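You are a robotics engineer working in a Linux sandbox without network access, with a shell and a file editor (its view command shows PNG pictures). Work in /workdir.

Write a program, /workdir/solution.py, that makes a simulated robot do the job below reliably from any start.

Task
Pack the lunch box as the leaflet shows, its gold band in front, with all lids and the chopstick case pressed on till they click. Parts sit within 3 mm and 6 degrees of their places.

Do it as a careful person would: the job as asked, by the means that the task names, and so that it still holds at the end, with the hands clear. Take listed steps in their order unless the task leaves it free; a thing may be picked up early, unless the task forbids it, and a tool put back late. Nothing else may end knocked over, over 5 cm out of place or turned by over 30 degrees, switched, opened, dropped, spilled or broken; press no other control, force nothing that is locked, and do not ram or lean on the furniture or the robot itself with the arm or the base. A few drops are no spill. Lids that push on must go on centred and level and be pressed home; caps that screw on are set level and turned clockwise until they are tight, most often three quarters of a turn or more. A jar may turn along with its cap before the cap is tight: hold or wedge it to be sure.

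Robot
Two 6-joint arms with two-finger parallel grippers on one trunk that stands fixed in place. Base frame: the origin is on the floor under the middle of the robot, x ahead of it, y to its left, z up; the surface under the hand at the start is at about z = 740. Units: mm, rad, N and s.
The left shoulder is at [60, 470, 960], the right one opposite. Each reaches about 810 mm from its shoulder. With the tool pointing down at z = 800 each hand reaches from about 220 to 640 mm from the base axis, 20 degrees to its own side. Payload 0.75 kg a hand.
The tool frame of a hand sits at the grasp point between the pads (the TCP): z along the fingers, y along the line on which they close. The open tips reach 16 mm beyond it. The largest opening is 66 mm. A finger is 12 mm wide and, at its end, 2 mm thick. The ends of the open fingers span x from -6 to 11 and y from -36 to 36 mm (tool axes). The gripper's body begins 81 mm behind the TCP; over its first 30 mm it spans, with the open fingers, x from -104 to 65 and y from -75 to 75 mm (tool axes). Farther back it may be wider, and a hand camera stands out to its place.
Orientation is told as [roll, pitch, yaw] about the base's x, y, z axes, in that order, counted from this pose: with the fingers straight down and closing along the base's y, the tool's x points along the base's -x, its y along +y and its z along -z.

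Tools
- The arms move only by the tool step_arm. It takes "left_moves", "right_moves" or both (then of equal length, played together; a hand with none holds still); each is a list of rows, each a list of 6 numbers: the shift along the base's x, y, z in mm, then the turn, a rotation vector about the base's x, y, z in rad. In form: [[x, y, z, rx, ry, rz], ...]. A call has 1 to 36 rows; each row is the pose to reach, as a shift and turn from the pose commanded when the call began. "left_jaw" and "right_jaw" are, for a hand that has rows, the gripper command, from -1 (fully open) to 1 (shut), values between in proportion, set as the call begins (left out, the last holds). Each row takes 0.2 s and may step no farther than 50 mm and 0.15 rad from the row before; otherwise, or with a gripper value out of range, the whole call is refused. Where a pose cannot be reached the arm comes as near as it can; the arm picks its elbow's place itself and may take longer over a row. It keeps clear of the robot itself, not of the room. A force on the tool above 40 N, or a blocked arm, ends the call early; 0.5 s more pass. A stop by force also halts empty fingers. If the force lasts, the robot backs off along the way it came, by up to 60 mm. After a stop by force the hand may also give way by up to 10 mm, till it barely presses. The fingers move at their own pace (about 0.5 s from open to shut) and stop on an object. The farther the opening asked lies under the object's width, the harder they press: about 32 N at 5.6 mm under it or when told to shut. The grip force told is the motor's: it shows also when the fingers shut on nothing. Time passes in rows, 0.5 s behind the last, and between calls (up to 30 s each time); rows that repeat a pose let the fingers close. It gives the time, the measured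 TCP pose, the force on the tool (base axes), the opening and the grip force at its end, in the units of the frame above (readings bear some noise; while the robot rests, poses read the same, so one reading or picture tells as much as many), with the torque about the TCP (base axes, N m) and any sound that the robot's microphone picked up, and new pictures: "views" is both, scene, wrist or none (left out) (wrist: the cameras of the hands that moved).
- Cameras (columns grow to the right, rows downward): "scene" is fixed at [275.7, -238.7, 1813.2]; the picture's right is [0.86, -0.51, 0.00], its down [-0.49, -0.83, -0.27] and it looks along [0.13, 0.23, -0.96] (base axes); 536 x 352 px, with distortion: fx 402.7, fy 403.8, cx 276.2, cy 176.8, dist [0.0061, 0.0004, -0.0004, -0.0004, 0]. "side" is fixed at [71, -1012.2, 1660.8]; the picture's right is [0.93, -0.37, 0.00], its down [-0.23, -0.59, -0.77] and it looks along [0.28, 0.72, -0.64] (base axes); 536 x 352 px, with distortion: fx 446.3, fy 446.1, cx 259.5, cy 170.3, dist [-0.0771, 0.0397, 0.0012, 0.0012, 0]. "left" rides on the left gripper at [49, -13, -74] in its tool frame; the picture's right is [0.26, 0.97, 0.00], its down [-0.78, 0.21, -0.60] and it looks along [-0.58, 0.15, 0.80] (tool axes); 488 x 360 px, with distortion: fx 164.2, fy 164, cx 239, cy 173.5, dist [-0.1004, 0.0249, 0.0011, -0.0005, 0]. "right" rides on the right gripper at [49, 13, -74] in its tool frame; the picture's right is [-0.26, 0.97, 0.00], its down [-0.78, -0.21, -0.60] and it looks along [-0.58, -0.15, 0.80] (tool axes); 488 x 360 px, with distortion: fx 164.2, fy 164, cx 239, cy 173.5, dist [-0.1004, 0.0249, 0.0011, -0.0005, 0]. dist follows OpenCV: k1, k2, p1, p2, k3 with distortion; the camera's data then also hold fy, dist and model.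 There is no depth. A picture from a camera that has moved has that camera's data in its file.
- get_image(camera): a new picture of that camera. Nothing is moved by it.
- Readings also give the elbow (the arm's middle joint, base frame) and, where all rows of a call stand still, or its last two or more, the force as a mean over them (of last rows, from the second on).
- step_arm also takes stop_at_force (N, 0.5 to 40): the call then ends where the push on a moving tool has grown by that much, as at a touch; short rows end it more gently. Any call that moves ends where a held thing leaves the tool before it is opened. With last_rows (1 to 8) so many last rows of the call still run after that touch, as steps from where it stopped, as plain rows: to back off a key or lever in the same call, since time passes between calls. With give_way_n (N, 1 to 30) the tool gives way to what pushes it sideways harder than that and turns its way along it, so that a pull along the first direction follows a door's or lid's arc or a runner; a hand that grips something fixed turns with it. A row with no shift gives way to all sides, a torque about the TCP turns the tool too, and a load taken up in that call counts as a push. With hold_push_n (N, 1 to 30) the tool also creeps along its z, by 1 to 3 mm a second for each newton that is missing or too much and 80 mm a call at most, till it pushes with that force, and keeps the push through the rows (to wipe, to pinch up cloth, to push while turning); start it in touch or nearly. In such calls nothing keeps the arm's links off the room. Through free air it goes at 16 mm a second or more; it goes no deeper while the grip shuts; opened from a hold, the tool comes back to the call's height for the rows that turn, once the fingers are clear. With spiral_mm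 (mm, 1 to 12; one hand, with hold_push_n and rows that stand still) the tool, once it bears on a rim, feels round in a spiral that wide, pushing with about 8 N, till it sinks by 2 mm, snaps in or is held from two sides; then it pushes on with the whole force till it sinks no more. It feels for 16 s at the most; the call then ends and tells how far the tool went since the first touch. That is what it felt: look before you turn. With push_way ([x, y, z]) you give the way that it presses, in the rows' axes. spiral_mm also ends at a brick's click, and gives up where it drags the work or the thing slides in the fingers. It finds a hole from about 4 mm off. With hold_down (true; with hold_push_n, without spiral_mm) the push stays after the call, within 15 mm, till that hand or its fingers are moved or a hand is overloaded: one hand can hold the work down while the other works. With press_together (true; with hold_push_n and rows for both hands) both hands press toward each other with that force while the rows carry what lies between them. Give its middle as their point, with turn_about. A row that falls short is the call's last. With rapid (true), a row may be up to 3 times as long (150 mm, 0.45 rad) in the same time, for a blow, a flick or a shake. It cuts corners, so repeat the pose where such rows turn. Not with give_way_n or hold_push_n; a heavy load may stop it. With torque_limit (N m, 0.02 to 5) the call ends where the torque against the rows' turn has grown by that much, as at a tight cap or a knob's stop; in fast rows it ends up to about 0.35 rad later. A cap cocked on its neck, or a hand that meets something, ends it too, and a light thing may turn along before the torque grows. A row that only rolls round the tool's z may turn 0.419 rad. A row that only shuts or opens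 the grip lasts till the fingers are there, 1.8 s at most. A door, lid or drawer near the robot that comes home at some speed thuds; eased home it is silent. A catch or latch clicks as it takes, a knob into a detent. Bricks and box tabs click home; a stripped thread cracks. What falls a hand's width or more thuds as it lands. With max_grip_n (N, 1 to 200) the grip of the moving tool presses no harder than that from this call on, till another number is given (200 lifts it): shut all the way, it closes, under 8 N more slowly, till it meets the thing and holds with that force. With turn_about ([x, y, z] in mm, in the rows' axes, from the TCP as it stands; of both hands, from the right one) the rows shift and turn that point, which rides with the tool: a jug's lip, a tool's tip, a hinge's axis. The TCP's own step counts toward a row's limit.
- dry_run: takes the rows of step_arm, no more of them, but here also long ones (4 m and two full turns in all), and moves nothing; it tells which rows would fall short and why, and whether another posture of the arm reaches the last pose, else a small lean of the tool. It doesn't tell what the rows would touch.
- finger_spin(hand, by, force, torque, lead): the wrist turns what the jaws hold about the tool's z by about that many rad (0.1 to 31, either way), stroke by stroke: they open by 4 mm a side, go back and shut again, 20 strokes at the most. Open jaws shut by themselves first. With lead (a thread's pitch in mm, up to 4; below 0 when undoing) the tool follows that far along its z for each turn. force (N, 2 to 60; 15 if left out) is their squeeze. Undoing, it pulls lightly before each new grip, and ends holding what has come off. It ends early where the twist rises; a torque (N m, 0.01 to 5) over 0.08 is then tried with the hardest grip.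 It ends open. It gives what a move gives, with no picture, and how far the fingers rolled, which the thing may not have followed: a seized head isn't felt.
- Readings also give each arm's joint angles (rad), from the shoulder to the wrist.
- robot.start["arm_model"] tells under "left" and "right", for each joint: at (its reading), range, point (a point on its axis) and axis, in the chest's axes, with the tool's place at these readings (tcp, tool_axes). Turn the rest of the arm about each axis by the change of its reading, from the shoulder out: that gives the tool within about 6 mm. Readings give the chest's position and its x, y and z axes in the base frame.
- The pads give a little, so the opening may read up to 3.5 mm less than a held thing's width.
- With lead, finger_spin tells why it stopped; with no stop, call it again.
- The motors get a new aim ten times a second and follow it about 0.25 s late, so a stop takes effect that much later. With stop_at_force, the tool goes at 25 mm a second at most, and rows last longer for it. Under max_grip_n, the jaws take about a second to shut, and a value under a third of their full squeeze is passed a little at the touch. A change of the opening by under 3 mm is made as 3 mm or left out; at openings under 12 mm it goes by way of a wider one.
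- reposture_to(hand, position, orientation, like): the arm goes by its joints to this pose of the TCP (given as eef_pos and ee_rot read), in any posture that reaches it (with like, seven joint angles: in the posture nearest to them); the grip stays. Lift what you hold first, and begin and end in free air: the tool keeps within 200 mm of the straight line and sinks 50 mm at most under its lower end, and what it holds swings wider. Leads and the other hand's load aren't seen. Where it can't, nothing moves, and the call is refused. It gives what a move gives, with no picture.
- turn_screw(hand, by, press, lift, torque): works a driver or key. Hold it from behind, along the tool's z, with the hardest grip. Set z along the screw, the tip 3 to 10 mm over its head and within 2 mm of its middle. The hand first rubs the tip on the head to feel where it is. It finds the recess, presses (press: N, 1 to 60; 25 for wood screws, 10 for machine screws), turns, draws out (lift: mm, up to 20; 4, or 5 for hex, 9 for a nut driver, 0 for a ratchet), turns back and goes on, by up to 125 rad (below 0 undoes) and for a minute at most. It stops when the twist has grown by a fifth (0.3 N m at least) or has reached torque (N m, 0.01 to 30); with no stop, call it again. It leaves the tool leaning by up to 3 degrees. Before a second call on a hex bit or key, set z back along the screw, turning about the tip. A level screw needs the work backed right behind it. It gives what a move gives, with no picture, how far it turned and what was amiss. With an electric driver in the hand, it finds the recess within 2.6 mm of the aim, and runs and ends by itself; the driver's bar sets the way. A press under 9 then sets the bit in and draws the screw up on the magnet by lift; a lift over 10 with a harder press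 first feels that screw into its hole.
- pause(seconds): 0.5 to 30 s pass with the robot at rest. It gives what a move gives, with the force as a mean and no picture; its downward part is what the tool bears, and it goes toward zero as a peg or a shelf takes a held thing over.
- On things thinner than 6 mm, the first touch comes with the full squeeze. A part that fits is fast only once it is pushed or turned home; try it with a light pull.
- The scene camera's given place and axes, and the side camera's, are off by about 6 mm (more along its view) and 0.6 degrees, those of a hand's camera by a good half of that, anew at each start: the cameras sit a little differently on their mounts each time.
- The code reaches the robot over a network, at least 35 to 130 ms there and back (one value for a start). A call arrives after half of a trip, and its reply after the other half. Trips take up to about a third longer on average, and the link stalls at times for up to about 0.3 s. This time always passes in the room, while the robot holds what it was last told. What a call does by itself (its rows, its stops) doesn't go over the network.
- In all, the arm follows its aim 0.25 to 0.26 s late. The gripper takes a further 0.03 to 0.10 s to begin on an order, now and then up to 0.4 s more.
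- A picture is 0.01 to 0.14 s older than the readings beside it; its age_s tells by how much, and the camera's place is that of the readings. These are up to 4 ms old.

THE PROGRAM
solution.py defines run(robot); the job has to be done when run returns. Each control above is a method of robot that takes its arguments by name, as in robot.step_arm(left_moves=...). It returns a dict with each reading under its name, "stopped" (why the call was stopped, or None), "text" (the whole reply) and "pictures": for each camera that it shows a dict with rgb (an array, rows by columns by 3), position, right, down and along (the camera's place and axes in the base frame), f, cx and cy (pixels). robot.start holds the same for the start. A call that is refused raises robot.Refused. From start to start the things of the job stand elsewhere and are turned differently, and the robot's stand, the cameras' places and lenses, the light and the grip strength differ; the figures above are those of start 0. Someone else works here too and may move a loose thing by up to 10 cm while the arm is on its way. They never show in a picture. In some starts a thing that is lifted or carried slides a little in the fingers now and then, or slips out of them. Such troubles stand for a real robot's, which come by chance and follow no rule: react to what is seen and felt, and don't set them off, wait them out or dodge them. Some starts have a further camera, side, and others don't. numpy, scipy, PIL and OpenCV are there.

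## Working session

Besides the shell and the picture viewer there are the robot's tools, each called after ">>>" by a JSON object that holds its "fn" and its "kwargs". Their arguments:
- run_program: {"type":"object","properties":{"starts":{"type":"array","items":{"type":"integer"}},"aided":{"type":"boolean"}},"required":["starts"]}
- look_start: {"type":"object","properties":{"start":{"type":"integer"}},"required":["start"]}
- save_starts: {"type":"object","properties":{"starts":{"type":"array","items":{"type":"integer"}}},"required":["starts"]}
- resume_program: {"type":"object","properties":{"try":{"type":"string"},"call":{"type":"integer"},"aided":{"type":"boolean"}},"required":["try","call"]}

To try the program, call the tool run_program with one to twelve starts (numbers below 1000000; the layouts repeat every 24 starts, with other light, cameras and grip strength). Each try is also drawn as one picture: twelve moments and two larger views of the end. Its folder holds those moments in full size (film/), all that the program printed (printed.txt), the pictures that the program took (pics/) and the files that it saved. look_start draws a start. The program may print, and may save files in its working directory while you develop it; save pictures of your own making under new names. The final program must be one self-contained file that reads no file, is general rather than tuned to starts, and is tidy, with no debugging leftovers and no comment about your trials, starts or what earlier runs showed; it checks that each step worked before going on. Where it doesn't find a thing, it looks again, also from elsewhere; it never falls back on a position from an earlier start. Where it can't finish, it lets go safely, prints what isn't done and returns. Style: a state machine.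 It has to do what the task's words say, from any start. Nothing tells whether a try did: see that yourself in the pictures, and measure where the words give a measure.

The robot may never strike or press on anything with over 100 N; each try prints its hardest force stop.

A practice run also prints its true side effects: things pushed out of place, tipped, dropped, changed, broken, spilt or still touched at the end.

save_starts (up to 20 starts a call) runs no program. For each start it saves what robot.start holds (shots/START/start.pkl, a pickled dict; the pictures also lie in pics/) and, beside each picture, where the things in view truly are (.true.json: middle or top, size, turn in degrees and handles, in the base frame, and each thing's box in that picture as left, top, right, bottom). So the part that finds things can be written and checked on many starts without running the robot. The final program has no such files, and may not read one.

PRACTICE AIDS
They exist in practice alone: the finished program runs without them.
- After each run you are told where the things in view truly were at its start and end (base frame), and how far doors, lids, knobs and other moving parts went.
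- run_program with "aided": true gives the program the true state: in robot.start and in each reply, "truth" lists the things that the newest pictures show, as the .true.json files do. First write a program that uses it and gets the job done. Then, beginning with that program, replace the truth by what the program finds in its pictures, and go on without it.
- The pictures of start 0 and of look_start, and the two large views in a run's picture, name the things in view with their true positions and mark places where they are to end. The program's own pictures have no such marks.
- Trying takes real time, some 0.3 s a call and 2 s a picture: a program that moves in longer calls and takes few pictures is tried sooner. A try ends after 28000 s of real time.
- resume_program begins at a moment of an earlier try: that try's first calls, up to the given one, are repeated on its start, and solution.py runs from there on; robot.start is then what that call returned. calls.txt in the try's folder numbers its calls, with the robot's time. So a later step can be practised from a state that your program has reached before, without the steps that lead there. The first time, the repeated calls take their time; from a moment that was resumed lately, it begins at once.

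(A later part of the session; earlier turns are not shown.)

>>> {"fn": "run_program", "kwargs": {"starts": [38]}}

```text
start 38: the program ran to its end; ended at 1786 s after 1113 calls; force stops 0; side effects: none; picture: runs/035_start38/film.png
truly, at the start (base frame, mm): lunch box middle [436.0, 22.0, 767.0], turned -86.0 degrees; long divider middle [538.0, 286.0, 767.0], turned -86.0 degrees; short divider middle [490.0, 283.0, 767.0], turned -86.0 degrees; small croquette middle [316.0, 353.0, 757.0], turned -98.0 degrees; small croquette middle [395.0, 341.0, 757.0], turned -98.0 degrees; chicken bite middle [307.0, 284.0, 760.0], turned -98.0 degrees; chicken bite middle [386.0, 272.0, 760.0], turned -98.0 degrees; rice roll slice middle [297.0, 218.0, 755.0], turned -98.0 degrees; rice roll slice middle [376.0, 206.0, 755.0], turned -98.0 degrees; kimchi cup middle [288.0, 125.0, 754.0], turned 90.0 degrees; kimchi cup middle [224.0, 97.0, 754.0], turned -167.0 degrees; cup lid middle [274.0, 20.0, 745.0], turned -71.0 degrees; cup lid middle [287.0, -108.0, 745.0], turned 94.0 degrees; lunch box lid middle [545.0, -258.0, 757.0], turned -94.0 degrees; chopstick case middle [412.0, -278.0, 749.0], turned -94.0 degrees; steel food tray middle [346.0, 279.0, 745.0], turned -98.0 degrees
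truly, at the end (base frame, mm): lunch box middle [299.0, 29.0, 767.0], turned -89.0 degrees; long divider middle [299.0, 30.0, 767.0], turned -89.0 degrees; short divider middle [299.0, 29.0, 767.0], turned 1.0 degrees; small croquette middle [340.0, 61.0, 757.0], turned -90.0 degrees; small croquette middle [339.0, 113.0, 757.0], turned -90.0 degrees; chicken bite middle [341.0, 1.0, 760.0], turned -88.0 degrees; chicken bite middle [343.0, -51.0, 760.0], turned -89.0 degrees; rice roll slice middle [254.0, 111.0, 755.0], turned -89.0 degrees; rice roll slice middle [256.0, 58.0, 755.0], turned -89.0 degrees; kimchi cup middle [257.0, -1.0, 758.0], turned 105.0 degrees; kimchi cup middle [258.0, -53.0, 758.0], turned -32.0 degrees; cup lid middle [257.0, -1.0, 772.0], turned 22.0 degrees; cup lid middle [258.0, -52.0, 772.0], turned -171.0 degrees; lunch box lid middle [299.0, 29.0, 804.0], turned -89.0 degrees; chopstick case middle [299.0, 29.0, 824.0], turned -89.0 degrees; pizza box left lid wing middle [312.0, -527.0, 741.0], turned to 0.0 degrees (shut 90.0, open 0.0)
truly, parts that move: pizza box left lid wing turns from 90 (shut) to 0 (open) degrees: 0 at the start, 0 to 0 on the way, 0 at the end; pizza box lid flap turns from 90 (shut) to 0 (open) degrees: 0 at the start, 0 to 0 on the way, 0 at the end
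```

View /workdir/runs/035_start38/film.png

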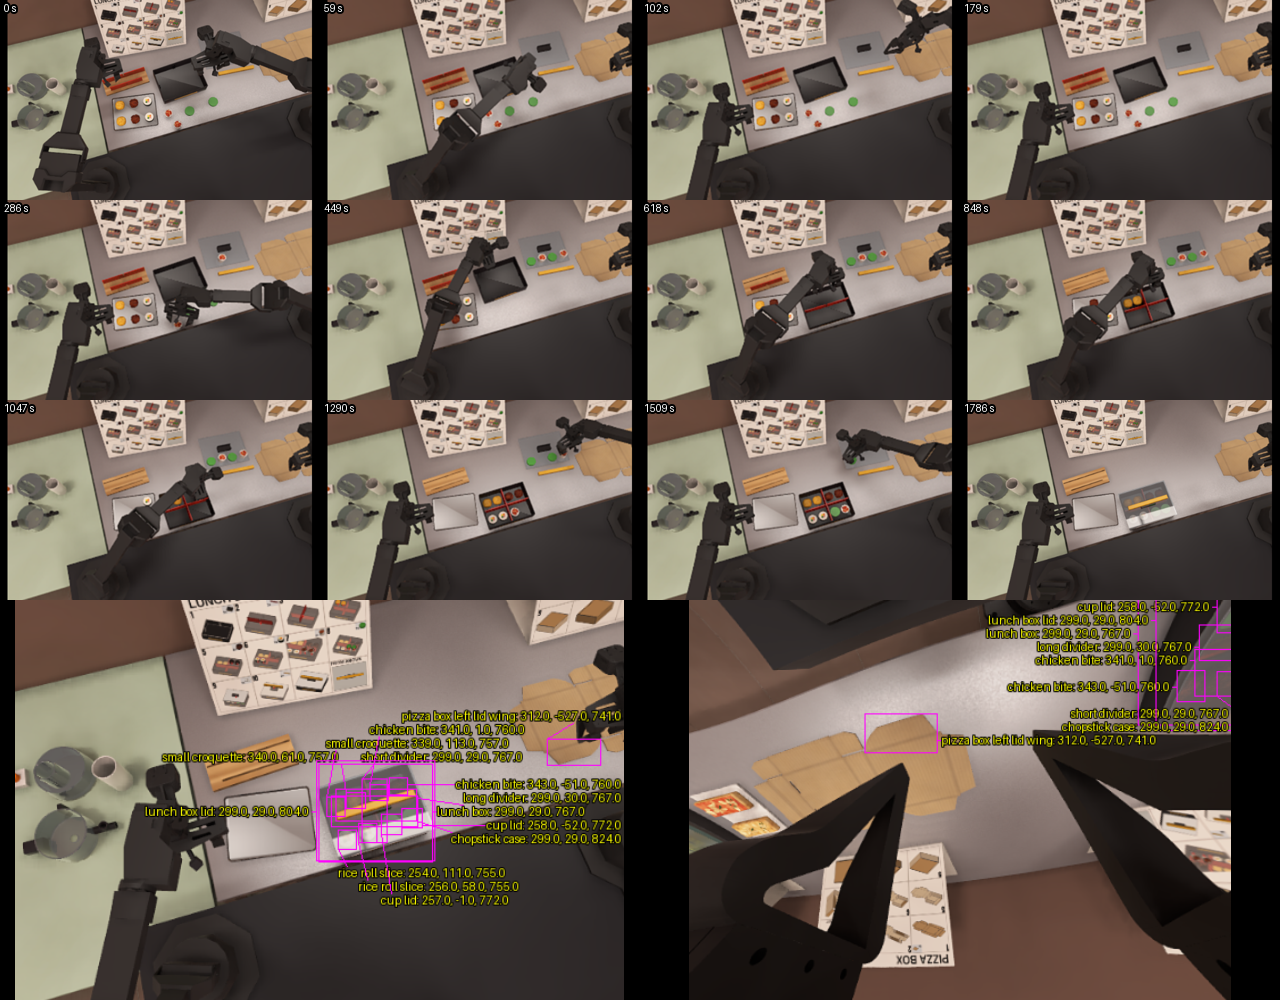

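```bash
cd /workdir; cp tmp/dev_solution.py solution.py; cp final.py tmp/final_035.py; sed -n 298,456p src/h_job.py
```

```text
        raise Failed("not all parts are found")

    def level_tray(self):
        tray = self.scene.tray
        self.touch(self.nearest_first(tray[0])[0], apply(tray, [[-34, 0, 4], [34, 0, 4]]), is_bare)
        return self.shift_tray if tray_is_in_the_way(self.scene, self.arms) else self.choose_station

    def shift_tray(self):
        """Draw the tray a little aside by its rim, and find its foods again."""
        scene = self.scene
        arm = self.nearest_first(scene.tray[0])[0]
        grip = min((pinching((1.5 - TRAY[0] / 2, 0, 10), yaw, 0) for yaw in (np.pi / 2, -np.pi / 2)),
                   key=lambda grip: strain(arm, compose(scene.tray, grip)))
        self.use(arm)
        arm.grip(24)
        travel(arm, raised(compose(scene.tray, grip), 45))
        if self.drag(grip, [scene.tray, compose(scene.tray, flat_pose(-TRAY_SHIFT, 0, 0))]):
            scene.slide_tray(TRAY_SHIFT)
        view = self.look_over(arm, scene.tray[0], 280.0)
        for part in scene.of(CROQUETTE, CHICKEN, RICE):
            if not self.see_part(part, view):
                self.find_part(part)
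        scene.place_supports()
        return self.choose_station

    def choose_station(self):
        self.station = plan_station(self.scene, self.arms)[1]
        if self.station is None:
            raise Failed("there is no room for the box within reach of both hands")
        return self.clear_way

    def clear_way(self):
        """Park the cups and their lids that stand where the box has to go."""
        path = plan_slide(self.scene, self.station)
        self.part = next((part for part in self.scene.of(CUP, CUP_LID) if part.pose[0][2] < TABLE + 2
                          and min(beyond(part.pose[0], box, BOX) for box in path) < 48), None)
        return self.approach if self.part else self.fetch_box

    def fetch_box(self):
        """Slide the box toward its station, held by a wall."""
        scene = self.scene
        self.slides += 1
        path = plan_slide(scene, self.station)
        arm, grip, count = plan_drag(scene, self.arms, path)
        if self.slides > 8 or arm is None:
            raise Failed("the box cannot be brought within reach")
        self.use(arm)
        arm.grip(30)
        before = scene.box
        travel(arm, raised(compose(scene.box, grip), 45))
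        if not self.see_box(arm.look()):
            self.find_box()
        if distance(scene.box, before) > 8 or swivel(scene.box, before) > 0.06:
            arm.grip(OPEN)
            return self.clear_way
        self.use(arm)
        travel(arm, raised(compose(scene.box, grip), 45), height=0.0)
        if self.drag(grip, [scene.box] + path[:count]):
            scene.move_box(path[count - 1])
        self.find_box()
        say('station error', difference(scene.box, self.station)[[0, 1, 5]] * [1, 1, 57]) #dbg
        there = distance(scene.box, self.station) < 4 + 2 * self.slides and swivel(scene.box, self.station) < 0.07
        return self.level_box if there else self.clear_way

    def level_box(self):
        """Touch the floor of the empty box with each hand."""
        scene = self.scene
        for arm in () if scene.parts[0].packed else sorted(self.arms, key=lambda arm: arm is not self.arm):
            spots = apply(scene.box, [[x, y, WALL] for x in (-55, 55) for y in (-30, 30)])
            if not self.touch(arm, spots, lambda view, spot: self.see_box(view)):
                self.find_box()
                if distance(scene.box, self.station) > 20:
                    return self.clear_way
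        self.box_ready = True
        return self.next_step

    # ---- states: one part after the other

    def next_step(self):
        if not self.box_ready:
            return self.clear_way if self.station else self.choose_station
        last, self.part = self.part, next((part for part in self.scene.parts if not part.packed), None)
        if self.part is self.scene.lid and last is not self.part and self.reviews < 3:
            return self.review
        return self.approach if self.part else self.finish

    def review(self):
        """Look into the box once more before it is shut; what no longer sits in its place is packed anew."""
        self.reviews += 1
        self.find_box()
        parts = [part for part in self.scene.parts[:-2] if part.kind is not CUP and part.flaw is None]
        seen = self.see_contents(parts, [self.look_across(arm) for arm in self.nearest_first(self.scene.box[0])])
        for part in parts:
            part.packed = part in seen and self.flaw(part, 2.0 + 0.15 * self.reviews) is None
            say('REVIEW', part.kind.name, compose(inverse(self.scene.place_of(part)), part.pose)[0], part.packed) #dbg
        return self.next_step

    def choose_transfer(self):
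        """Plan the next move of the part in work; tells whether there is one."""
        part, scene = self.part, self.scene
        plan, direct = plan_route(scene, self.arms, part, [scene.place_of(part)] if self.box_ready else parking(scene, part))
        self.plan, self.goal_checked = plan, False
        if plan.arm is None:
            return False
        plan.final = direct and self.box_ready
        if plan.final and self.is_all_but_there():
            plan.base = part
        elif plan.final:
            plan.base = None if part.clicked else part.base
        elif beyond(plan.goal[0], scene.lid.pose, BOX_LID.size) < 0:
            plan.base = scene.lid
        self.lie = compose(inverse(part.pose), plan.start)
        self.seat = compose(inverse(plan.base.pose if plan.base else scene.box), plan.goal)
        say('  short', plan.base is part, distance(plan.start, plan.goal), swivel(plan.start, plan.goal)) #dbg
        say('plan', plan.arm.side, round(plan.effort, 1), apply(plan.grip, PAD), np.round(np.degrees(np.arccos(-plan.grip[1][2, 2]))), plan.final) #dbg
        return True

    def is_all_but_there(self):
        """Whether the part in work needs no more than a small shift, which is then reckoned from the part itself."""
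        part, plan = self.part, self.plan
        square = (part.kind.edible or part.kind is CASE) and swivel(plan.start, plan.goal) < 0.15
        return (square or part.kind is CUP or part.clicked) and distance(plan.start, plan.goal) < 9 and plan.start[1][2, 2] > 0.999

    def approach(self):
        """Plan how to take the part, look over it and its neighbours, and measure it from above that grip."""
        part = self.part
        part.tries += 1
        if part.tries > 12:
            raise Failed(f"the {part.kind.name} does not get to its place")
        if not self.choose_transfer():
            if not self.box_ready or distance(self.scene.box, self.station) < 15:
                raise Failed(f"no hand can bring the {part.kind.name} to its place")
            self.box_ready, self.slides = False, 0
            return self.clear_way
        arm = self.plan.arm
        if not self.scene.is_in_box(part):
            view = self.look_over(arm, part.pose[0], 230.0, back=30.0 + 50.0 * (part.overlooked % 3))
            if not self.see_start(view, 4.0):
                return self.search_part
            if part.kind.round and not self.see_neighbours(view):
                return self.approach
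        if part.kind.edible and not part.skins:
            view = self.look_close(arm, part)
            if not self.see_start(view, 2.0):
                return self.search_part
            part.skins = skin_of(part.kind, view, part.pose),
        self.use(arm)
        travel(arm, self.above(compose(self.start, self.plan.grip), room=20.0))
        return self.take if self.see_start(arm.look(), 3.0 if part.kind.round else 1.5, least=0.45) else self.search_part

    def search_part(self):
        """Look for the part in work, and first for the box if it was last seen in or on that."""
        if beyond(self.part.pose[0], self.scene.box, BOX) < 0:
            self.find_box()
        self.find_part(self.part)
        return self.next_step

    def take(self):
        """Measure the part once more from just above it, grip it and lift it."""
```

```bash
cd /workdir; cat src/e_parts.py src/f_scene.py
```

```text
# ---------------------------------------------------------------- the parts, and how they look

def ramp(values, start, end):
    return np.clip((values - start) / (end - start), 0, 1).astype(np.float32)


def is_red(view):
    return ramp(view.hues()[0], 0.45, 0.7)


def is_green(view):
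    warm, cool = view.hues()
    return ramp(warm, -0.2, -0.4) * ramp(cool, -0.3, -0.5)


def is_yellow(view):
    warm, cool = view.hues()
    return ramp(cool, -0.45, -0.65) * ramp(warm, 0.55, 0.4) * ramp(warm, -0.2, -0.05)


def is_brown(view):
    return ramp(view.hues()[0], 0.35, 0.55) * ramp(view.colours()[0], 1.0, 0.75)


def is_kimchi(view):
    return ramp(view.hues()[0], 0.22, 0.42) * ramp(view.colours()[0], 0.55, 0.85)


def is_white(view):
    return ramp(view.colours().min(0), 0.7, 1.05)


def is_black(view):
    return ramp(view.colours().max(0), 0.62, 0.42)


def redness(view):
    red, green, _ = view.colours()
    return red - 1.2 * green


def greenness(view):
    red, green, blue = view.colours()
    return 2 * green - red - blue


def yellowness(view):
    red, green, blue = view.colours()
    return (red + green) / 2 - blue


def brownness(view):
    red, _, blue = view.colours()
    return red - 1.3 * blue


def whiteness(view):
    return view.colours().min(0)


def rim_light(view):
    grey = whiteness(view)
    return 2 * cv2.morphologyEx(grey, cv2.MORPH_TOPHAT, cv2.getStructuringElement(cv2.MORPH_ELLIPSE, (5, 5)))


@dataclass(eq=False)
class Kind:
    """A sort of part.  Its frame lies in the middle of its underside, x along its length."""
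    name: str
    size: tuple
    colour: callable            # view -> 1 where the picture has its colour, else 0
    patch: tuple                # length, width and height of the level patch that has this colour
    edges: callable             # view -> image that falls across its outline
    corners: np.ndarray         # of the convex body whose silhouette is that outline
    roughness: float            # pixels by which its true outline strays
    pinch: tuple                # width and height at which the pads hold it
    squeeze: float              # N
    proud: float = 0.0          # how far it stands above its seat before it clicks
    crown: tuple = None         # a food's top as a flat cone: x, y and height of its peak, and its slope

    @property
    def round(self):
        return self.size[0] == self.size[1]

    @property
    def edible(self):
        return self in (CROQUETTE, CHICKEN, RICE)

    @property
    def slots(self):
        return self in (LONG_DIVIDER, SHORT_DIVIDER)

    @property
    def snaps(self):
        return self in (CUP_LID, BOX_LID, CASE)

    def outline(self, eye):
        outline = hull_outline(self.corners, eye)
        if self is BOX_LID:
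            return outline[(abs(outline[:, 0, 1]) > 11) | (outline[:, 0, 2] < 20)]
        return outline[outline[:, 0, 2] > 9.9] if self is CUP_LID else outline


LONG_DIVIDER = Kind("long divider", (218, 4, 46), is_red, (218, 14, 32),
                    redness, block((218, 4, 46), 10), 0.4, (4, 35), 200)
SHORT_DIVIDER = Kind("short divider", (163, 4, 46), is_red, (163, 14, 32),
                     redness, block((163, 4, 46), 10), 0.4, (4, 35), 200)
CROQUETTE = Kind("croquette", (44, 44, 26), is_yellow, (44, 44, 14),
                 yellowness, lathe((16, 1), (21.1, 6), (22.7, 13), (21.1, 20), (16, 25)), 0.8, (42, 13.5), 3.5,
                 crown=(0, 0, 27.5, 0.1))
CHICKEN = Kind("chicken bite", (41, 41, 32), is_brown, (41, 41, 16),
               brownness, lathe((15.5, 1), (20, 7), (22, 16), (20, 25), (15.5, 31)), 1.5, (39, 15.5), 3.5,
               crown=(4, -1.5, 34.4, 0.3))
RICE = Kind("rice roll", (44, 44, 23), is_white, (42, 42, 23),
            whiteness, lathe((20.7, 23)), 0.4, (43, 18), 3, crown=(0, 0, 23, 0))
CUP = Kind("kimchi cup", (41, 41, 28), is_kimchi, (31, 31, 22),
           rim_light, lathe((19.9, 28)), 0.5, (40, 21), 5)
CUP_LID = Kind("cup lid", (47, 47, 10), is_green, (47, 47, 7),
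               greenness, lathe((23.4, 0), (23.4, 10)), 0.4, (47, 7), 7, 1.5)
BOX_LID = Kind("box lid", (236, 181, 35), is_black, (70, 28, 24),
               View.darkness, block((70, 28, 35), 12), 0.4, (28, 22), 200, 2.0)
CASE = Kind("chopstick case", (190, 18, 18), is_yellow, (190, 18, 12),
            yellowness, rounded(block((182, 10, 14))[1::2], 4.0), 0.4, (18, 14), 200, 0.5)
CASE_SEAT = 28.0                # height of the clip's floor over the lid's underside


@dataclass(eq=False)
class Part:
    kind: Kind
    place: tuple                # where the leaflet has it, in the frame of its base
    base: object = None         # the part that it is pressed onto, if that is not the box
    pose: tuple = None          # where it was last seen
    skins: tuple = ()           # the pattern on a food's top, as first and as last seen
    clicked: bool = False
    packed: bool = False
    flaw: str = None            # what was still amiss when it was left as it is
    tries: int = 0
    overlooked: int = 0         # how often a look has missed it, though it was there


def leaflet():
    """The parts in the order of the leaflet's steps."""
    floor, back, front, inner, outer = 4.0, 42.25, -42.25, 30.5, 81.5
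    places = [(LONG_DIVIDER, 0, 0, floor, 0), (SHORT_DIVIDER, 0, 0, floor, np.pi / 2),
              (CROQUETTE, -inner, back, floor, 0), (CROQUETTE, -outer, back, floor, 0),
              (CHICKEN, outer, back, floor, 0), (CHICKEN, inner, back, floor, 0),
              (RICE, -inner, front, floor, 0), (RICE, -outer, front, floor, 0),
              (CUP, inner, front, floor, 0), (CUP, outer, front, floor, 0)]
    parts = [Part(kind, flat_pose(*place)) for kind, *place in places]
    parts += [Part(CUP_LID, flat_pose(0, 0, 22.0), cup) for cup in parts[-2:]] + [Part(BOX_LID, flat_pose(0, 0, 46.0))]
    return parts + [Part(CASE, flat_pose(0, 0, CASE_SEAT), parts[-1])]


def fit_edges(kind, views, pose, spread, reaches, neighbours, pivot=(0, 0, 0)):
    """Fit a part's outline where these neighbours do not blur it."""
    sights = [Sight(view, kind.edges(view), kind.outline, view.hidden.copy(), kind is CUP) for view in views]
    for sight, other in itertools.product(sights, neighbours):
        sight.view.hide(apply(other.pose, other.kind.corners), sight.hidden, margin=1)
    reaches = [max(reach, 3 * kind.roughness) for reach in reaches]
    return fit_outline(sights, pose, spread, reaches, 0.06, kind.roughness, pivot)


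def fit_part(kind, views, pose, spread, reaches=(8, 4, 2.5), neighbours=()):
    """Fit a part that stands; spread is how far the pose may be off across, in height, in tilt and in yaw.

    A divider may always lean in its slot, and the outline of a round part tells neither tilt nor yaw.
    """
    across, height, tilt, yaw = spread
    turns = [1e-3, 1e-3, 1e-4] if kind.round else [max(tilt, 0.05 * kind.slots), tilt, yaw]
    return fit_edges(kind, views, pose, [across, across, height] + turns, reaches, neighbours)


def fit_held(kind, view, pose, pads, neighbours):
    """Fit a part that is held at this point of it.  One with flat sides can only slide and pivot between the pads."""
    fits, whole = [], replace(kind, corners=block(kind.size) * [1, 0.82, 1]) if kind.slots else kind
    for slide, pivot, reaches in ((1.5, 0.04, (12, 7, 4, 2.5)), (5.0, 0.2, (24, 16, 10, 6, 4, 2.5))):
        spread = [3.0, 3.0, slide, 1e-3, 1e-3, 1e-4] if kind.round else [slide, 0.3, slide, 0.003, pivot, 0.002]
        fits.append(fit_edges(whole, [view], pose, spread, reaches, neighbours, pads))
    say('  fits', [(round(f.support, 2), f.count) for f in fits]) #dbg
    return fits[1] if fits[1].support > fits[0].support + 0.12 and not kind.edible else fits[0]


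def upright(kind, pose, height):
    """The level pose, with its underside at this height, that has a part's grip where a leaning pose has it."""
    return flat_pose(*apply(pose, kind.pinch[1] * UP)[:2], height, yaw_of(pose))


def skin_of(kind, view, pose, half=11.9):
    """The fine pattern on a food's top, in a square of the food's frame."""
    x, y, height, slope = kind.crown
    points = grid_points((-half, -half), (half + 0.1, half + 0.1), 0.7, height)
    points[..., 2] -= slope * np.hypot(points[..., 0] - x, points[..., 1] - y)
    pixels = view.project(apply(pose, points)).astype(np.float32)
    patch = np.log(cv2.remap(view.rgb, pixels[..., 0], pixels[..., 1], cv2.INTER_CUBIC).clip(0) + 25)
    return cv2.GaussianBlur(patch, (0, 0), 1.0) - cv2.GaussianBlur(patch, (0, 0), 3.5)


def fit_skin(kind, skin, view, pose, held, across=7.0):
    """Where a food with this skin lies, at most across from a pose; None if the skin is not seen there.

    A held food may hang lower, and is squeezed between the pads.
    """
    closing = pose[1].T @ view.tool[1][:, 1]
    squeeze = 1 - view.width / kind.size[0] if held else 0.0
    spread = np.array([1.5, 2.0] if held else [0.2, 0.1])

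    def seen(step, half=11.9):
        squash = np.eye(3) - (squeeze + step[4] / 20) * np.outer(closing, closing)
        return skin_of(kind, view, compose(pose, (np.r_[step[:2], step[3]], squash @ rot_z(step[2] / 20))), half)

    def misses(step):
        pattern = seen(step)
        return np.r_[14 * (pattern / length(pattern) - skin / length(skin)).ravel(), step[3:] / spread]
    trials = []
    for yaw in np.radians(np.arange(-180, 180, 5)):
        match = cv2.matchTemplate(seen(np.array([0, 0, 20 * yaw, 0, 0]), 11.9 + across), skin, cv2.TM_CCOEFF_NORMED)
        spot = 0.7 * np.array(np.unravel_index(match.argmax(), match.shape)) - across
        trials.append((match.max() + 0.1 * (abs(yaw) < 0.3), np.r_[rot_z(yaw)[:2, :2] @ spot, 20 * yaw, 0, 0]))
    step = max(trials, key=lambda trial: trial[0])[1]
    for _ in range(10):
        slope = np.array([(misses(step + 0.25 * e) - misses(step - 0.25 * e)) / 0.5 for e in np.eye(5)]).T
        step = step - np.linalg.lstsq(slope, misses(step), rcond=None)[0].clip(-1, 1)
    match = 1 - length(misses(step)[:-2] / 14) ** 2 / 2
    say('  skin', kind.name, step * [1, 1, 2.86, 1, 1], round(match, 2)) #dbg
    if match < (0.45 if abs(step[2]) < 6 else 0.58):
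        return None
    return compose(pose, flat_pose(step[0], step[1], step[3], step[2] / 20))


def fit_skins(part, view, pose, held=False):
    """Where a food lies by the first of its skins that the view shows, if it is near enough to show any."""
    fits = (fit_skin(part.kind, skin, view, pose, held) for skin in part.skins if length(view.camera[0] - pose[0]) < 220)
    return next((fit for fit in fits if fit is not None), None)
# ---------------------------------------------------------------- what stands where

TRAY, HOLDER = (215.0, 165.0, 11.0), (226.0, 85.0, 14.0)
RIBS, CLIP = (13.0, 13.0, 44.0), (70.0, 28.0, 35.0)
LID_TOP = 11.0


def beyond(points, pose, size, is_round=False):
    """How far points lie outside the footprint of a block or cylinder."""
    local = abs((points - pose[0]) @ pose[1])[..., :2]
    return np.linalg.norm(local, axis=-1) - size[0] / 2 if is_round else (local - np.array(size[:2]) / 2).max(-1)


def footprint(pose, size):
    return apply(pose, polyline(*rectangle(size), spacing=8.0, trim=0.0)[:, 0])


def rectangle(size, height=0.0):
    """The edges of a level rectangle, and their ways out."""
    corners = np.array([[1, 1, 0], [-1, 1, 0], [-1, -1, 0], [1, -1, 0]]) * [size[0] / 2, size[1] / 2, 0] + height * UP
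    return list(zip(corners, np.roll(corners, -1, 0))), [[0, 1, 0], [-1, 0, 0], [0, -1, 0], [1, 0, 0]]


def banded(box, views):
    """The box's pose, turned end for end if need be so that the gold band is on its -y wall."""
    points = np.array([[x, -BOX[1] / 2, z] for x in range(-40, 41, 10) for z in range(14, 45, 5)], float)

    def gold(pose):
        facing = [view for view in views if apply(inverse(pose), view.camera[0])[1] < -BOX[1] / 2 - 60]
        values = [sample(yellowness(view), view.project(apply(pose, points))).mean() for view in facing
                  if view.shows(view.project(apply(pose, points))).mean() > 0.7]
        return np.median(values) if values else 0.03
    return max(box, compose(box, flat_pose(0, 0, 0, np.pi)), key=gold)


def table_edge(views):
    """The x of the table's front edge before the robot."""
    points = grid_points((150.0, -300.0), (420.0, 200.0), 3.0, TABLE)
    values, shown = mosaic(views, lambda view: ramp(view.colours()[2], 0.4, 0.75), points)
    profile = np.array([np.percentile(row[seen], 65) if seen.sum() > 10 else 0.0 for row, seen in zip(values, shown)])
    return points[(profile[4:] - profile[:-4]).argmax() + 2, 0, 0]


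class Scene:
    """The box, the parts and the things that they lie on."""

    def __init__(self, box, views):
        self.box = banded(box, views)
        self.edge = table_edge(views)
        self.parts = leaflet()
        self.lid = self.of(BOX_LID)[0]
        self.tray = self.holder = None

    def of(self, *kinds):
        return [part for part in self.parts if part.kind in kinds]

    def place_of(self, part):
        """Where a part is to go: on its base as that stands, or with its base once they are joined."""
        if part.base is None:
            return compose(self.box, part.place)
        return compose(self.place_of(part.base) if part.clicked and part.kind is CUP_LID else part.base.pose, part.place)

    def put(self, part, pose):
        """Note a part's new pose; what it is clicked onto comes along."""
        if part.clicked and part is self.lid:
            self.move_box(aligned(compose(pose, inverse(part.place)), self.box))
        part.pose = pose
        if part.clicked and part.kind is CUP_LID:
            part.base.pose = compose(pose, inverse(part.place))

    def is_in_box(self, part):
        return part.kind not in (BOX_LID, CASE) and beyond(part.pose[0], self.box, BOX) < 0

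    def twins(self, part, pose):
        """The parts of the same small kind that stand near this pose, and could blur a part's outline there."""
        return [other for other in self.of(part.kind) if other is not part and other.pose is not None
                and distance(other.pose, pose) < 120]

    def move_box(self, box):
        for part in self.parts:
            if part.pose is not None and part.pose[0][2] > TABLE + 2 and beyond(part.pose[0], self.box, BOX) < 0:
                part.pose = compose(box, compose(inverse(self.box), part.pose))
        self.box = box

    def slide_tray(self, way):
        """Note that the tray and its foods have gone this far along it, toward the end with the croquettes."""
        shift = -way * self.tray[1][:, 0]
        self.tray = self.tray[0] + shift, self.tray[1]
        for part in self.of(CROQUETTE, CHICKEN, RICE):
            part.pose = part.pose[0] + shift, part.pose[1]

    def ground(self, part, point):
        """The height at which a part rests here."""
        kind, lid = part.kind, self.lid.pose
        if part.clicked and part is self.lid:
            return lid[0][2]
        if kind.snaps and (part.base is None or part.base.packed):
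            seat = compose(part.base.pose if part.base else self.box, part.place)[0]
            if length((point - seat)[:2]) < 14:
                return seat[2] + kind.proud * (not part.clicked)
        if kind is not BOX_LID and lid is not None and beyond(point, lid, BOX_LID.size) < 0:
            return lid[0][2] + LID_TOP
        if beyond(point, self.box, BOX) < 0:
            return TABLE + (WALL if kind.round or kind.slots else BOX[2])
        if self.tray is None:
            return TABLE + 4.0 * (kind.slots or kind.edible)
        return TABLE + 4.0 * (beyond(point, self.tray, TRAY) < 0 or beyond(point, self.holder, HOLDER) < 0)

    def locate(self, part, views, low=WORK_LOW, high=WORK_HIGH):
        """Where the views most clearly show a part of this one's kind that is none of the others, if anywhere."""
        kind, best = part.kind, (0.0, None)
        others = [other for other in self.parts if other is not part and other.pose is not None
                  and other.kind is not BOX_LID and other is not part.base
                  and not (other.packed and kind in (BOX_LID, CASE))]
        known = [(other.pose[0], kind.patch[0] / 2 + 2) for other in others if other.kind is kind]
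        height = kind.patch[2] + (TABLE + 4 if part.pose is None else self.ground(part, part.pose[0]))
        for contrast, pose in search(views, kind.colour, kind.patch[:2], height, low, high, kind.round, known):
            pose = np.r_[pose[0][:2], self.ground(part, pose[0])], pose[1]
            if contrast < 0.35 or contrast + 0.9 < best[0] or kind is BOX_LID and pose[0][0] < self.edge + 30:
                continue
            if any(beyond(pose[0], other.pose, other.kind.size, other.kind.round) < 8 for other in others):
                continue
            nearest = sorted((view for view in views if view.shows(view.project(apply(pose, kind.corners))).mean() > 0.6),
                             key=lambda view: length((view.camera[0] - pose[0]) * [1, 1, 0.5]))[:7]
            fits = [fit_part(kind, [view], pose, (8.0, 0.3, 1e-3, 0.1), (10, 6, 4, 2.5), self.twins(part, pose))
                    for view in nearest]
            say('cand', kind.name, round(contrast, 2), pose[0], [(round(fit.support, 2), fit.count) for fit in fits]) #dbg
            clear = [upright(kind, fit.pose, pose[0][2]) for fit in fits
                     if fit.support > (0.52 if kind is CUP else 0.65) and fit.count >= 15]
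            worth = contrast + np.mean(sorted(fit.support for fit in fits)[-3:]) if len(clear) > len(fits) / 4 else 0.0
            if worth > best[0]:
                best = worth, nudged(pose, np.median([difference(fit, pose) for fit in clear], 0))
        return best[1]

    def find_all(self, views):
        """Find the parts not yet found; tells whether all now are."""
        for part in self.parts:
            if part.pose is None:
                part.pose = self.locate(part, views)
        if any(part.pose is None for part in self.parts):
            return False
        self.place_supports()
        return True

    def place_supports(self):
        """The tray and the holder, from what stands in them.  The foods lie square to their tray."""
        long, short = (part.pose for part in self.of(LONG_DIVIDER, SHORT_DIVIDER))
        self.holder = flat_pose(*(long[0] + short[0])[:2] / 2, TABLE, yaw_of(long))
        foods = self.of(CROQUETTE, CHICKEN, RICE)
        centres = np.array([part.pose[0] for part in foods])
        along = centres[4:].mean(0) - centres[:2].mean(0)
        self.tray = flat_pose(*centres.mean(0)[:2], TABLE, np.arctan2(along[1], along[0]))
        for part in foods:
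            part.pose = part.pose[0], self.tray[1]

    def solids(self, without=(), walls=True):
        """(pose, size, round) of all that a hand could run into."""
        solids = [(self.tray, TRAY, False), (self.holder, HOLDER, False)]
        for axis, side in itertools.product((0, 1), (1, -1)) if walls else ():
            size, middle = BOX.copy(), np.zeros(3)
            size[axis], middle[axis] = WALL, side * (BOX[axis] - WALL) / 2
            solids.append((compose(self.box, flat_pose(*middle)), size, False))
            solids.append((compose(self.box, flat_pose(*middle * (1 - 4 / BOX))), RIBS, False))
        for part in self.parts:
            if part is self.lid and part not in without:
                solids += [(part.pose, BOX_LID.size[:2] + (LID_TOP,), False), (part.pose, CLIP, False)]
            elif part not in without:
                solids.append((part.pose, part.kind.size, part.kind.round))
        return solids

    def top(self, without=()):
        return max(pose[0][2] + size[2] for pose, size, _ in self.solids(without))


def clearance(points, solids):
    """The least distance from these points to the table and to the solids that stand on it."""
    least = points[:, 2].min() - TABLE
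    for pose, size, is_round in solids:
        low = points[points[:, 2] < pose[0][2] + size[2] + least]
        if len(low):
            least = min(least, np.maximum(beyond(low, pose, size, is_round), low[:, 2] - pose[0][2] - size[2]).min())
    return least
```

```bash
cd /workdir; cat src/a_base.py src/b_arm.py
```

```text
"""Pack the lunch box as its leaflet shows.

The hand cameras first calibrate both arms against the box rim and the fingertips.  A state machine then
brings the box within reach of both arms and works through the leaflet, measuring each part just before it
is taken and again after it is put down.  Units are mm, rad and N; a pose is a pair (position, rotation).
"""
import contextlib
import itertools
from dataclasses import dataclass, replace

import cv2
import numpy as np
from scipy.ndimage import map_coordinates
from scipy.optimize import least_squares
from scipy.spatial.transform import Rotation

TABLE = 740.0
UP = np.array([0.0, 0.0, 1.0])


class Failed(Exception):
    """A step could not be done; the message tells what is left undone."""


class Stopped(Exception):
    """A move was cut short: the hand met something, or lost what it held."""


# ---------------------------------------------------------------- geometry

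def turn(vector):
    """Rotation matrix of a rotation vector."""
    return cv2.Rodrigues(np.array(vector, float))[0]


def turn_of(matrix):
    """Rotation vector of a rotation matrix."""
    return Rotation.from_matrix(matrix).as_rotvec()


def rot_z(angle):
    c, s = np.cos(angle), np.sin(angle)
    return np.array([[c, -s, 0.0], [s, c, 0.0], [0.0, 0.0, 1.0]])


def rot_y(angle):
    c, s = np.cos(angle), np.sin(angle)
    return np.array([[c, 0.0, s], [0.0, 1.0, 0.0], [-s, 0.0, c]])


def wrap(angle, period=2 * np.pi):
    return (angle + period / 2) % period - period / 2


def length(vector):
    return float(np.linalg.norm(vector))


def distance(a, b):
    """How far two poses lie apart, seen from above."""
    return length((a[0] - b[0])[:2])


def flat_pose(x, y, z, yaw=0.0):
    return np.array([x, y, z], float), rot_z(yaw)


def yaw_of(pose):
    return float(np.arctan2(pose[1][1, 0], pose[1][0, 0]))


def swivel(a, b):
    """How far two poses are turned against each other, seen from above."""
    return abs(wrap(yaw_of(a) - yaw_of(b)))


def compose(a, b):
    return a[0] + a[1] @ b[0], a[1] @ b[1]


def inverse(a):
    return -a[1].T @ a[0], a[1].T


def apply(pose, points):
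    return pose[0] + np.asarray(points, float) @ pose[1].T


def nudged(pose, step):
    """The pose shifted by step[:3] and turned about its own origin by step[3:], in the outer axes."""
    return pose[0] + step[:3], turn(step[3:]) @ pose[1]


def difference(a, b):
    """The step that nudges pose b into pose a."""
    return np.r_[a[0] - b[0], turn_of(a[1] @ b[1].T)]


def raised(pose, height):
    return pose[0] + height * UP, pose[1]


def hand_turn(yaw, lean=0.0):
    """Fingers down with the camera's side toward yaw; lean tips the hand over toward the camera's side."""
    return rot_z(yaw) @ rot_y(lean) @ np.diag([1.0, -1.0, -1.0])


# ---------------------------------------------------------------- the arms

UPPER_ARM = np.array([59.5, 0.0, 300.0])
FOREARM, HAND = 300.0, 200.0
ELBOW_OFFSET = np.arctan2(UPPER_ARM[0], UPPER_ARM[2])
MOST_REACH = 596.0                                  # shoulder to wrist, short of a straight elbow
JOINT_LOW = np.array([-2.9, -1.0, 0.3, -1.5, 0.25, -2.95])
JOINT_HIGH = np.array([2.9, 1.205, 2.6, 1.5, 2.15, 2.95])
OPEN = 66.0
MOST_PUSH = 30.0
TIP = np.array([2.5, 0.0, 16.0])                    # middle between the fingertips, tool axes
HAND_BODY = np.array(list(itertools.product((-104.0, 65.0), (-96.0, 96.0), (-81.0, -150.0))))
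TRUNK_FRONT, TRUNK_TOP = 145.0, 980.0
SWING = np.array([0.014, 0.05, 0.04, 0.025, 0.03, 0.025])       # more than friction holds each joint back


def forward(shoulder, q):
    swing = rot_z(q[0])
    fore = swing @ rot_y(q[1] + q[2])
    tool = fore @ rot_z(q[3]) @ rot_y(q[4]) @ rot_z(q[5])
    return shoulder + swing @ rot_y(q[1]) @ UPPER_ARM + FOREARM * fore[:, 2] + HAND * tool[:, 2], tool


def backward(shoulder, pose):
    """Joint angles (elbow up) for a tool pose."""
    wrist = pose[0] - HAND * pose[1][:, 2] - shoulder
    upper = length(UPPER_ARM)
    bend = np.arccos(np.clip((wrist @ wrist - upper ** 2 - FOREARM ** 2) / (2 * upper * FOREARM), -1, 1))
    swing = np.arctan2(wrist[1], wrist[0])
    lift = (np.arctan2(np.hypot(wrist[0], wrist[1]), wrist[2]) - ELBOW_OFFSET
            - np.arctan2(FOREARM * np.sin(bend), upper + FOREARM * np.cos(bend)))
    m = (rot_z(swing) @ rot_y(lift + bend + ELBOW_OFFSET)).T @ pose[1]
    return np.array([swing, lift, bend + ELBOW_OFFSET, np.arctan2(m[1, 2], m[0, 2]),
                     np.arccos(np.clip(m[2, 2], -1, 1)), np.arctan2(m[2, 1], -m[2, 0])])


class Arm:
    """One arm, moved by true poses: it makes up for its encoders' offsets and for its joints' friction."""

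    def __init__(self, robot, side):
        self.robot, self.side = robot, side
        self.sign = 1 if side == "left" else -1
        self.shoulder = np.array([60.0, 470.0 * self.sign, 960.0])
        self.base = self.shoulder, np.eye(3)        # where the shoulder truly is
        self.offset = np.zeros(6)                   # true joint angles less the read ones
        self.way = np.ones(6)                       # the way that each joint last moved
        self.trim = np.zeros((2, 6))                # learnt lag of each joint, going back and going forth
        self.doubt = np.diag([4.0, 0.006, 0.006]) ** 2      # about the shoulder's height and tilts
        self.tint = np.ones(3)                      # its camera's colour cast
        self.shut = self.clicked = False
        self.read(robot.start)
        self.aim = self.q                           # the readings that the joints were last led to
        self.command = forward(self.shoulder, self.q)
        picture = robot.start["pictures"][side]
        self.mount = compose(inverse(self.command), camera_pose(picture))

    def read(self, reply):
        self.reply = reply
        tool = Rotation.from_euler("xyz", reply[self.side + "_ee_rot"]).as_matrix() @ np.diag([-1.0, 1.0, -1.0])
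        self.q = backward(self.shoulder, (np.array(reply[self.side + "_eef_pos"], float), tool))
        self.width = reply[self.side + "_gripper_width"]
        self.push = reply[self.side + "_force"][2]
        self.clicked |= any(sound in str(reply.get("heard")) for sound in ("snap", "click"))

    @property
    def pose(self):
        return self.pose_at(self.q)

    def pose_at(self, q):
        """Where the tool truly is at these readings."""
        return compose(self.base, forward(0.0, q + self.offset))

    def joints(self, pose):
        """The readings at which the tool truly has this pose."""
        return backward(0.0, compose(inverse(self.base), pose)) - self.offset

    def margin(self, pose):
        """How well the pose lies within reach, roughly in mm; below zero it is out of reach."""
        room = MOST_REACH - length(pose[0] - HAND * pose[1][:, 2] - self.base[0])
        q = self.joints(pose)
        body = apply(forward(self.shoulder, q), HAND_BODY)
        trunk = np.maximum(body[:, 0] - TRUNK_FRONT, body[:, 2] - TRUNK_TOP).min()
        return min(room, trunk, 400 * (q - JOINT_LOW).min(), 400 * (JOINT_HIGH - q).min())

    def jacobian(self, q, point):
        """Step of a point that rides with the tool, and the tool's turn, for each radian of each joint."""
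        def at(angles):
            return compose(self.pose_at(angles), (point, np.eye(3)))
        return np.array([difference(at(q + 1e-4 * e), at(q)) for e in np.eye(6)]).T / 1e-4

    def lag(self, q, way):
        """How far the command has to lead joints that move this way."""
        pose = forward(self.shoulder, q)
        radius = length((pose[0] - HAND * pose[1][:, 2] - self.shoulder)[:2])
        back = np.array([-0.003, -radius * 7e-5, -0.011, -0.0015, -0.0025, -0.0025])
        forth = np.array([0.003, -0.003, -0.002, 0.0015, 0.0025, 0.0025])
        return np.where(way > 0, forth + self.trim[1], back + self.trim[0])

    def send(self, commands, **options):
        """Play commanded joint angles, one row each, split up where a row would be too long."""
        poses, last = [], self.command
        for q in commands:
            pose = forward(self.shoulder, q)
            step = difference(pose, last)
            parts = int(max(length(step[:3]) / 48, length(step[3:]) / 0.14)) + 1
            poses += [nudged(last, step * (i + 1) / parts) for i in range(parts)]
            last = pose
        while poses:
            count = len(poses) if len(poses) <= 36 else 18
            batch, poses = poses[:count], poses[count:]
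            rows = [difference(pose, self.command).tolist() for pose in batch]
            self.command = batch[-1]
            reply = self.robot.step_arm(**{self.side + "_moves": rows}, **options)
            self.read(reply)
            if reply["stopped"]:
                self.command, self.aim = forward(self.shoulder, self.q), self.q
                raise Stopped(reply["stopped"])
            if any("out of reach" in key for key in reply):
                self.restart()

    def restart(self):
        """Make the commanded pose known again, where the arm stands."""
        self.way, self.aim = np.ones(6), self.q
        self.command = forward(self.shoulder, self.q + self.lag(self.q, self.way))
        angles = Rotation.from_matrix(self.command[1] @ np.diag([-1.0, 1.0, -1.0])).as_euler("xyz")
        with contextlib.suppress(self.robot.Refused):
            self.read(self.robot.reposture_to(hand=self.side, position=self.command[0].tolist(),
                                              orientation=angles.tolist(), like=list(self.reply[self.side + "_joint angles"])))

    def follow(self, goals):
        """Lead the joints through these readings, and rest at the last."""
        command, last = backward(self.shoulder, self.command), self.aim
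        commands = []
        for q in goals:
            onward = (q - last) * self.way
            moving = (onward > 0) | (onward < -0.004)
            self.way = np.where(onward < -0.004, -self.way, self.way)
            command = np.where(moving, q + self.lag(q, self.way), command)
            last = np.where(moving, q, last)
            commands.append(command)
        self.aim = last
        self.send(commands + commands[-1:])

    def line(self, start, end, pace):
        """Readings along a straight line, pace mm a row; the wrist's roll goes the way that its joint allows."""
        a, b = self.joints(start), self.joints(end)
        roll = b[5] - a[5]
        step = difference((end[0], end[1] @ rot_z(-roll)), start)
        rows = int(max(length(step[:3]), 280 * length(step[3:]), 200 * abs(roll)) / pace) + 1
        path = []
        for share in np.arange(1, rows + 1) / rows:
            position, tool = nudged(start, step * share)
            path.append(self.joints((position, tool @ rot_z(roll * share))))
        return path

    def move(self, *poses, pace=30.0):
        """Go through these poses on straight lines, and ease into the last."""
        stops = (self.pose_at(self.aim),) + poses
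        path = [self.aim] + [q for a, b in zip(stops, poses) for q in self.line(a, b, pace)]
        self.follow(path[1:-1] + [path[-1] + share * (path[-2] - path[-1]) for share in (0.4, 0.1, 0.0)])

    def settle(self, pose, point=TIP, within=0.8, tries=4):
        """Come to a pose with each joint moving as it will on the way down, till a point of the tool is in place."""
        goal = self.joints(pose)
        down = self.joints(raised(pose, -40)) - goal
        for _ in range(tries):
            self.way, self.aim = np.where(abs(down) > 0.004, np.sign(down), 1.0), goal
            self.send([goal + self.lag(goal, self.way) - share * self.way * SWING
                       for share in (1.0, 0.7, 0.45, 0.3, 0.2, 0.1, 0.0, 0.0)])
            self.trim[(self.way > 0).astype(int), range(6)] += 0.6 * np.clip(goal - self.q, -0.01, 0.01)
            error = apply(self.pose, point) - apply(pose, point)
            if length(error[:2]) < within and abs(error[2]) < 2 * within:
                break

    def wrist_step(self, point, shift):
        """The step of the wrist's joints that shifts a point of the tool by (x, y) and turns it by a yaw."""
        return np.r_[0, 0, 0, np.linalg.solve(self.jacobian(self.q, point)[[0, 1, 5], 3:], shift)]

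    def nudge(self, pose, point, within=0.6, tries=6, lever=30.0):
        """Bring the tool sideways into place with the wrist alone, whose friction is least.

        What counts is a point of the tool, and what lies as far from it as lever.
        """
        for attempt in range(tries + 1):
            error = np.r_[apply(pose, point) - apply(self.pose, point), difference(pose, self.pose)[3:]][[0, 1, 5]]
            say('  nudge', error * [1, 1, 100], round(apply(self.pose, point)[2] - apply(pose, point)[2], 1), self.push) #dbg
            step = self.wrist_step(point, error)
            self.aim = np.r_[self.aim[:3], (self.q + step)[3:]]
            if max(length(error[:2]), lever * abs(error[2])) < within or attempt == tries:
                break
            self.send([backward(self.shoulder, self.command) + step * min(0.7, 0.015 / abs(step[:5]).max())] * 2)

    def rock_down(self, depth, point, sway):
        """Go down by depth while the wrist sways a point of the tool to and fro by this vector."""
        start, step = self.pose_at(self.aim), self.wrist_step(point, np.r_[sway[:2], 0])
        self.follow([self.joints(raised(start, -depth * i / 32)) + step * np.sin(i * np.pi / 4) for i in range(1, 33)])

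    def sink(self, depth, force, step=1.5, steady=None):
        """Go straight down, by depth at most, till the push has grown by force or something clicks.

        Once the tool is held up, each joint is led on by its share of an upright push, so that nothing is dragged.
        steady is a point of the tool and a spot; the wrist then steers to keep the one over the other.
        """
        start, free, clicked = self.pose_at(self.aim), self.push, self.clicked
        slope = self.jacobian(self.aim, TIP)[2]
        lead, steer = 0.0, np.zeros(6)
        while self.clicked == clicked and self.push < min(max(free, 1.5) + force, MOST_PUSH) and lead < depth + force:
            sunk = start[0][2] - self.pose[0][2]
            if sunk > depth - step / 2:
                break
            lead += step if self.push < 20 else 1.0
            sunk = min(lead, sunk + step)
            if steady is not None:
                steer += 0.5 * self.wrist_step(steady[0], (steady[1] - apply(self.pose, steady[0])) * [1, 1, 0])
                steer = steer.clip(-0.02, 0.02)
            self.follow([self.joints(raised(start, -sunk)) - (lead - sunk) * slope / (slope @ slope) + steer])
            say('  sink', round(lead, 1), self.pose[0] - start[0], self.reply[self.side + '_force'], self.width) #dbg
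            free = min(free, self.push)

    def level(self, point, gap):
        """Raise and tilt the shoulder's model, given that at this point the fingertips truly lie lower by gap."""
        lever = point - self.base[0]
        slope = np.array([1.0, lever[1], -lever[0]])
        gain = self.doubt @ slope / (slope @ self.doubt @ slope + 0.2)
        self.doubt = self.doubt - np.outer(gain, slope @ self.doubt)
        self.base = nudged(self.base, np.r_[0, 0, -gain * gap, 0])

    def grip(self, width, force=200.0, rows=3):
        """Set the opening, or shut with width 0, and wait for the fingers."""
        jaw = float(np.clip(1 - width / 33.0, -1, 1))
        self.shut = width == 0
        self.send([backward(self.shoulder, self.command)] * rows, max_grip_n=force, **{self.side + "_jaw": jaw})

    def look(self):
        """A picture from this hand, at rest."""
        self.read(self.robot.pause(seconds=0.5))
        return View(self.robot.get_image(camera=self.side)["pictures"][self.side], self)
```

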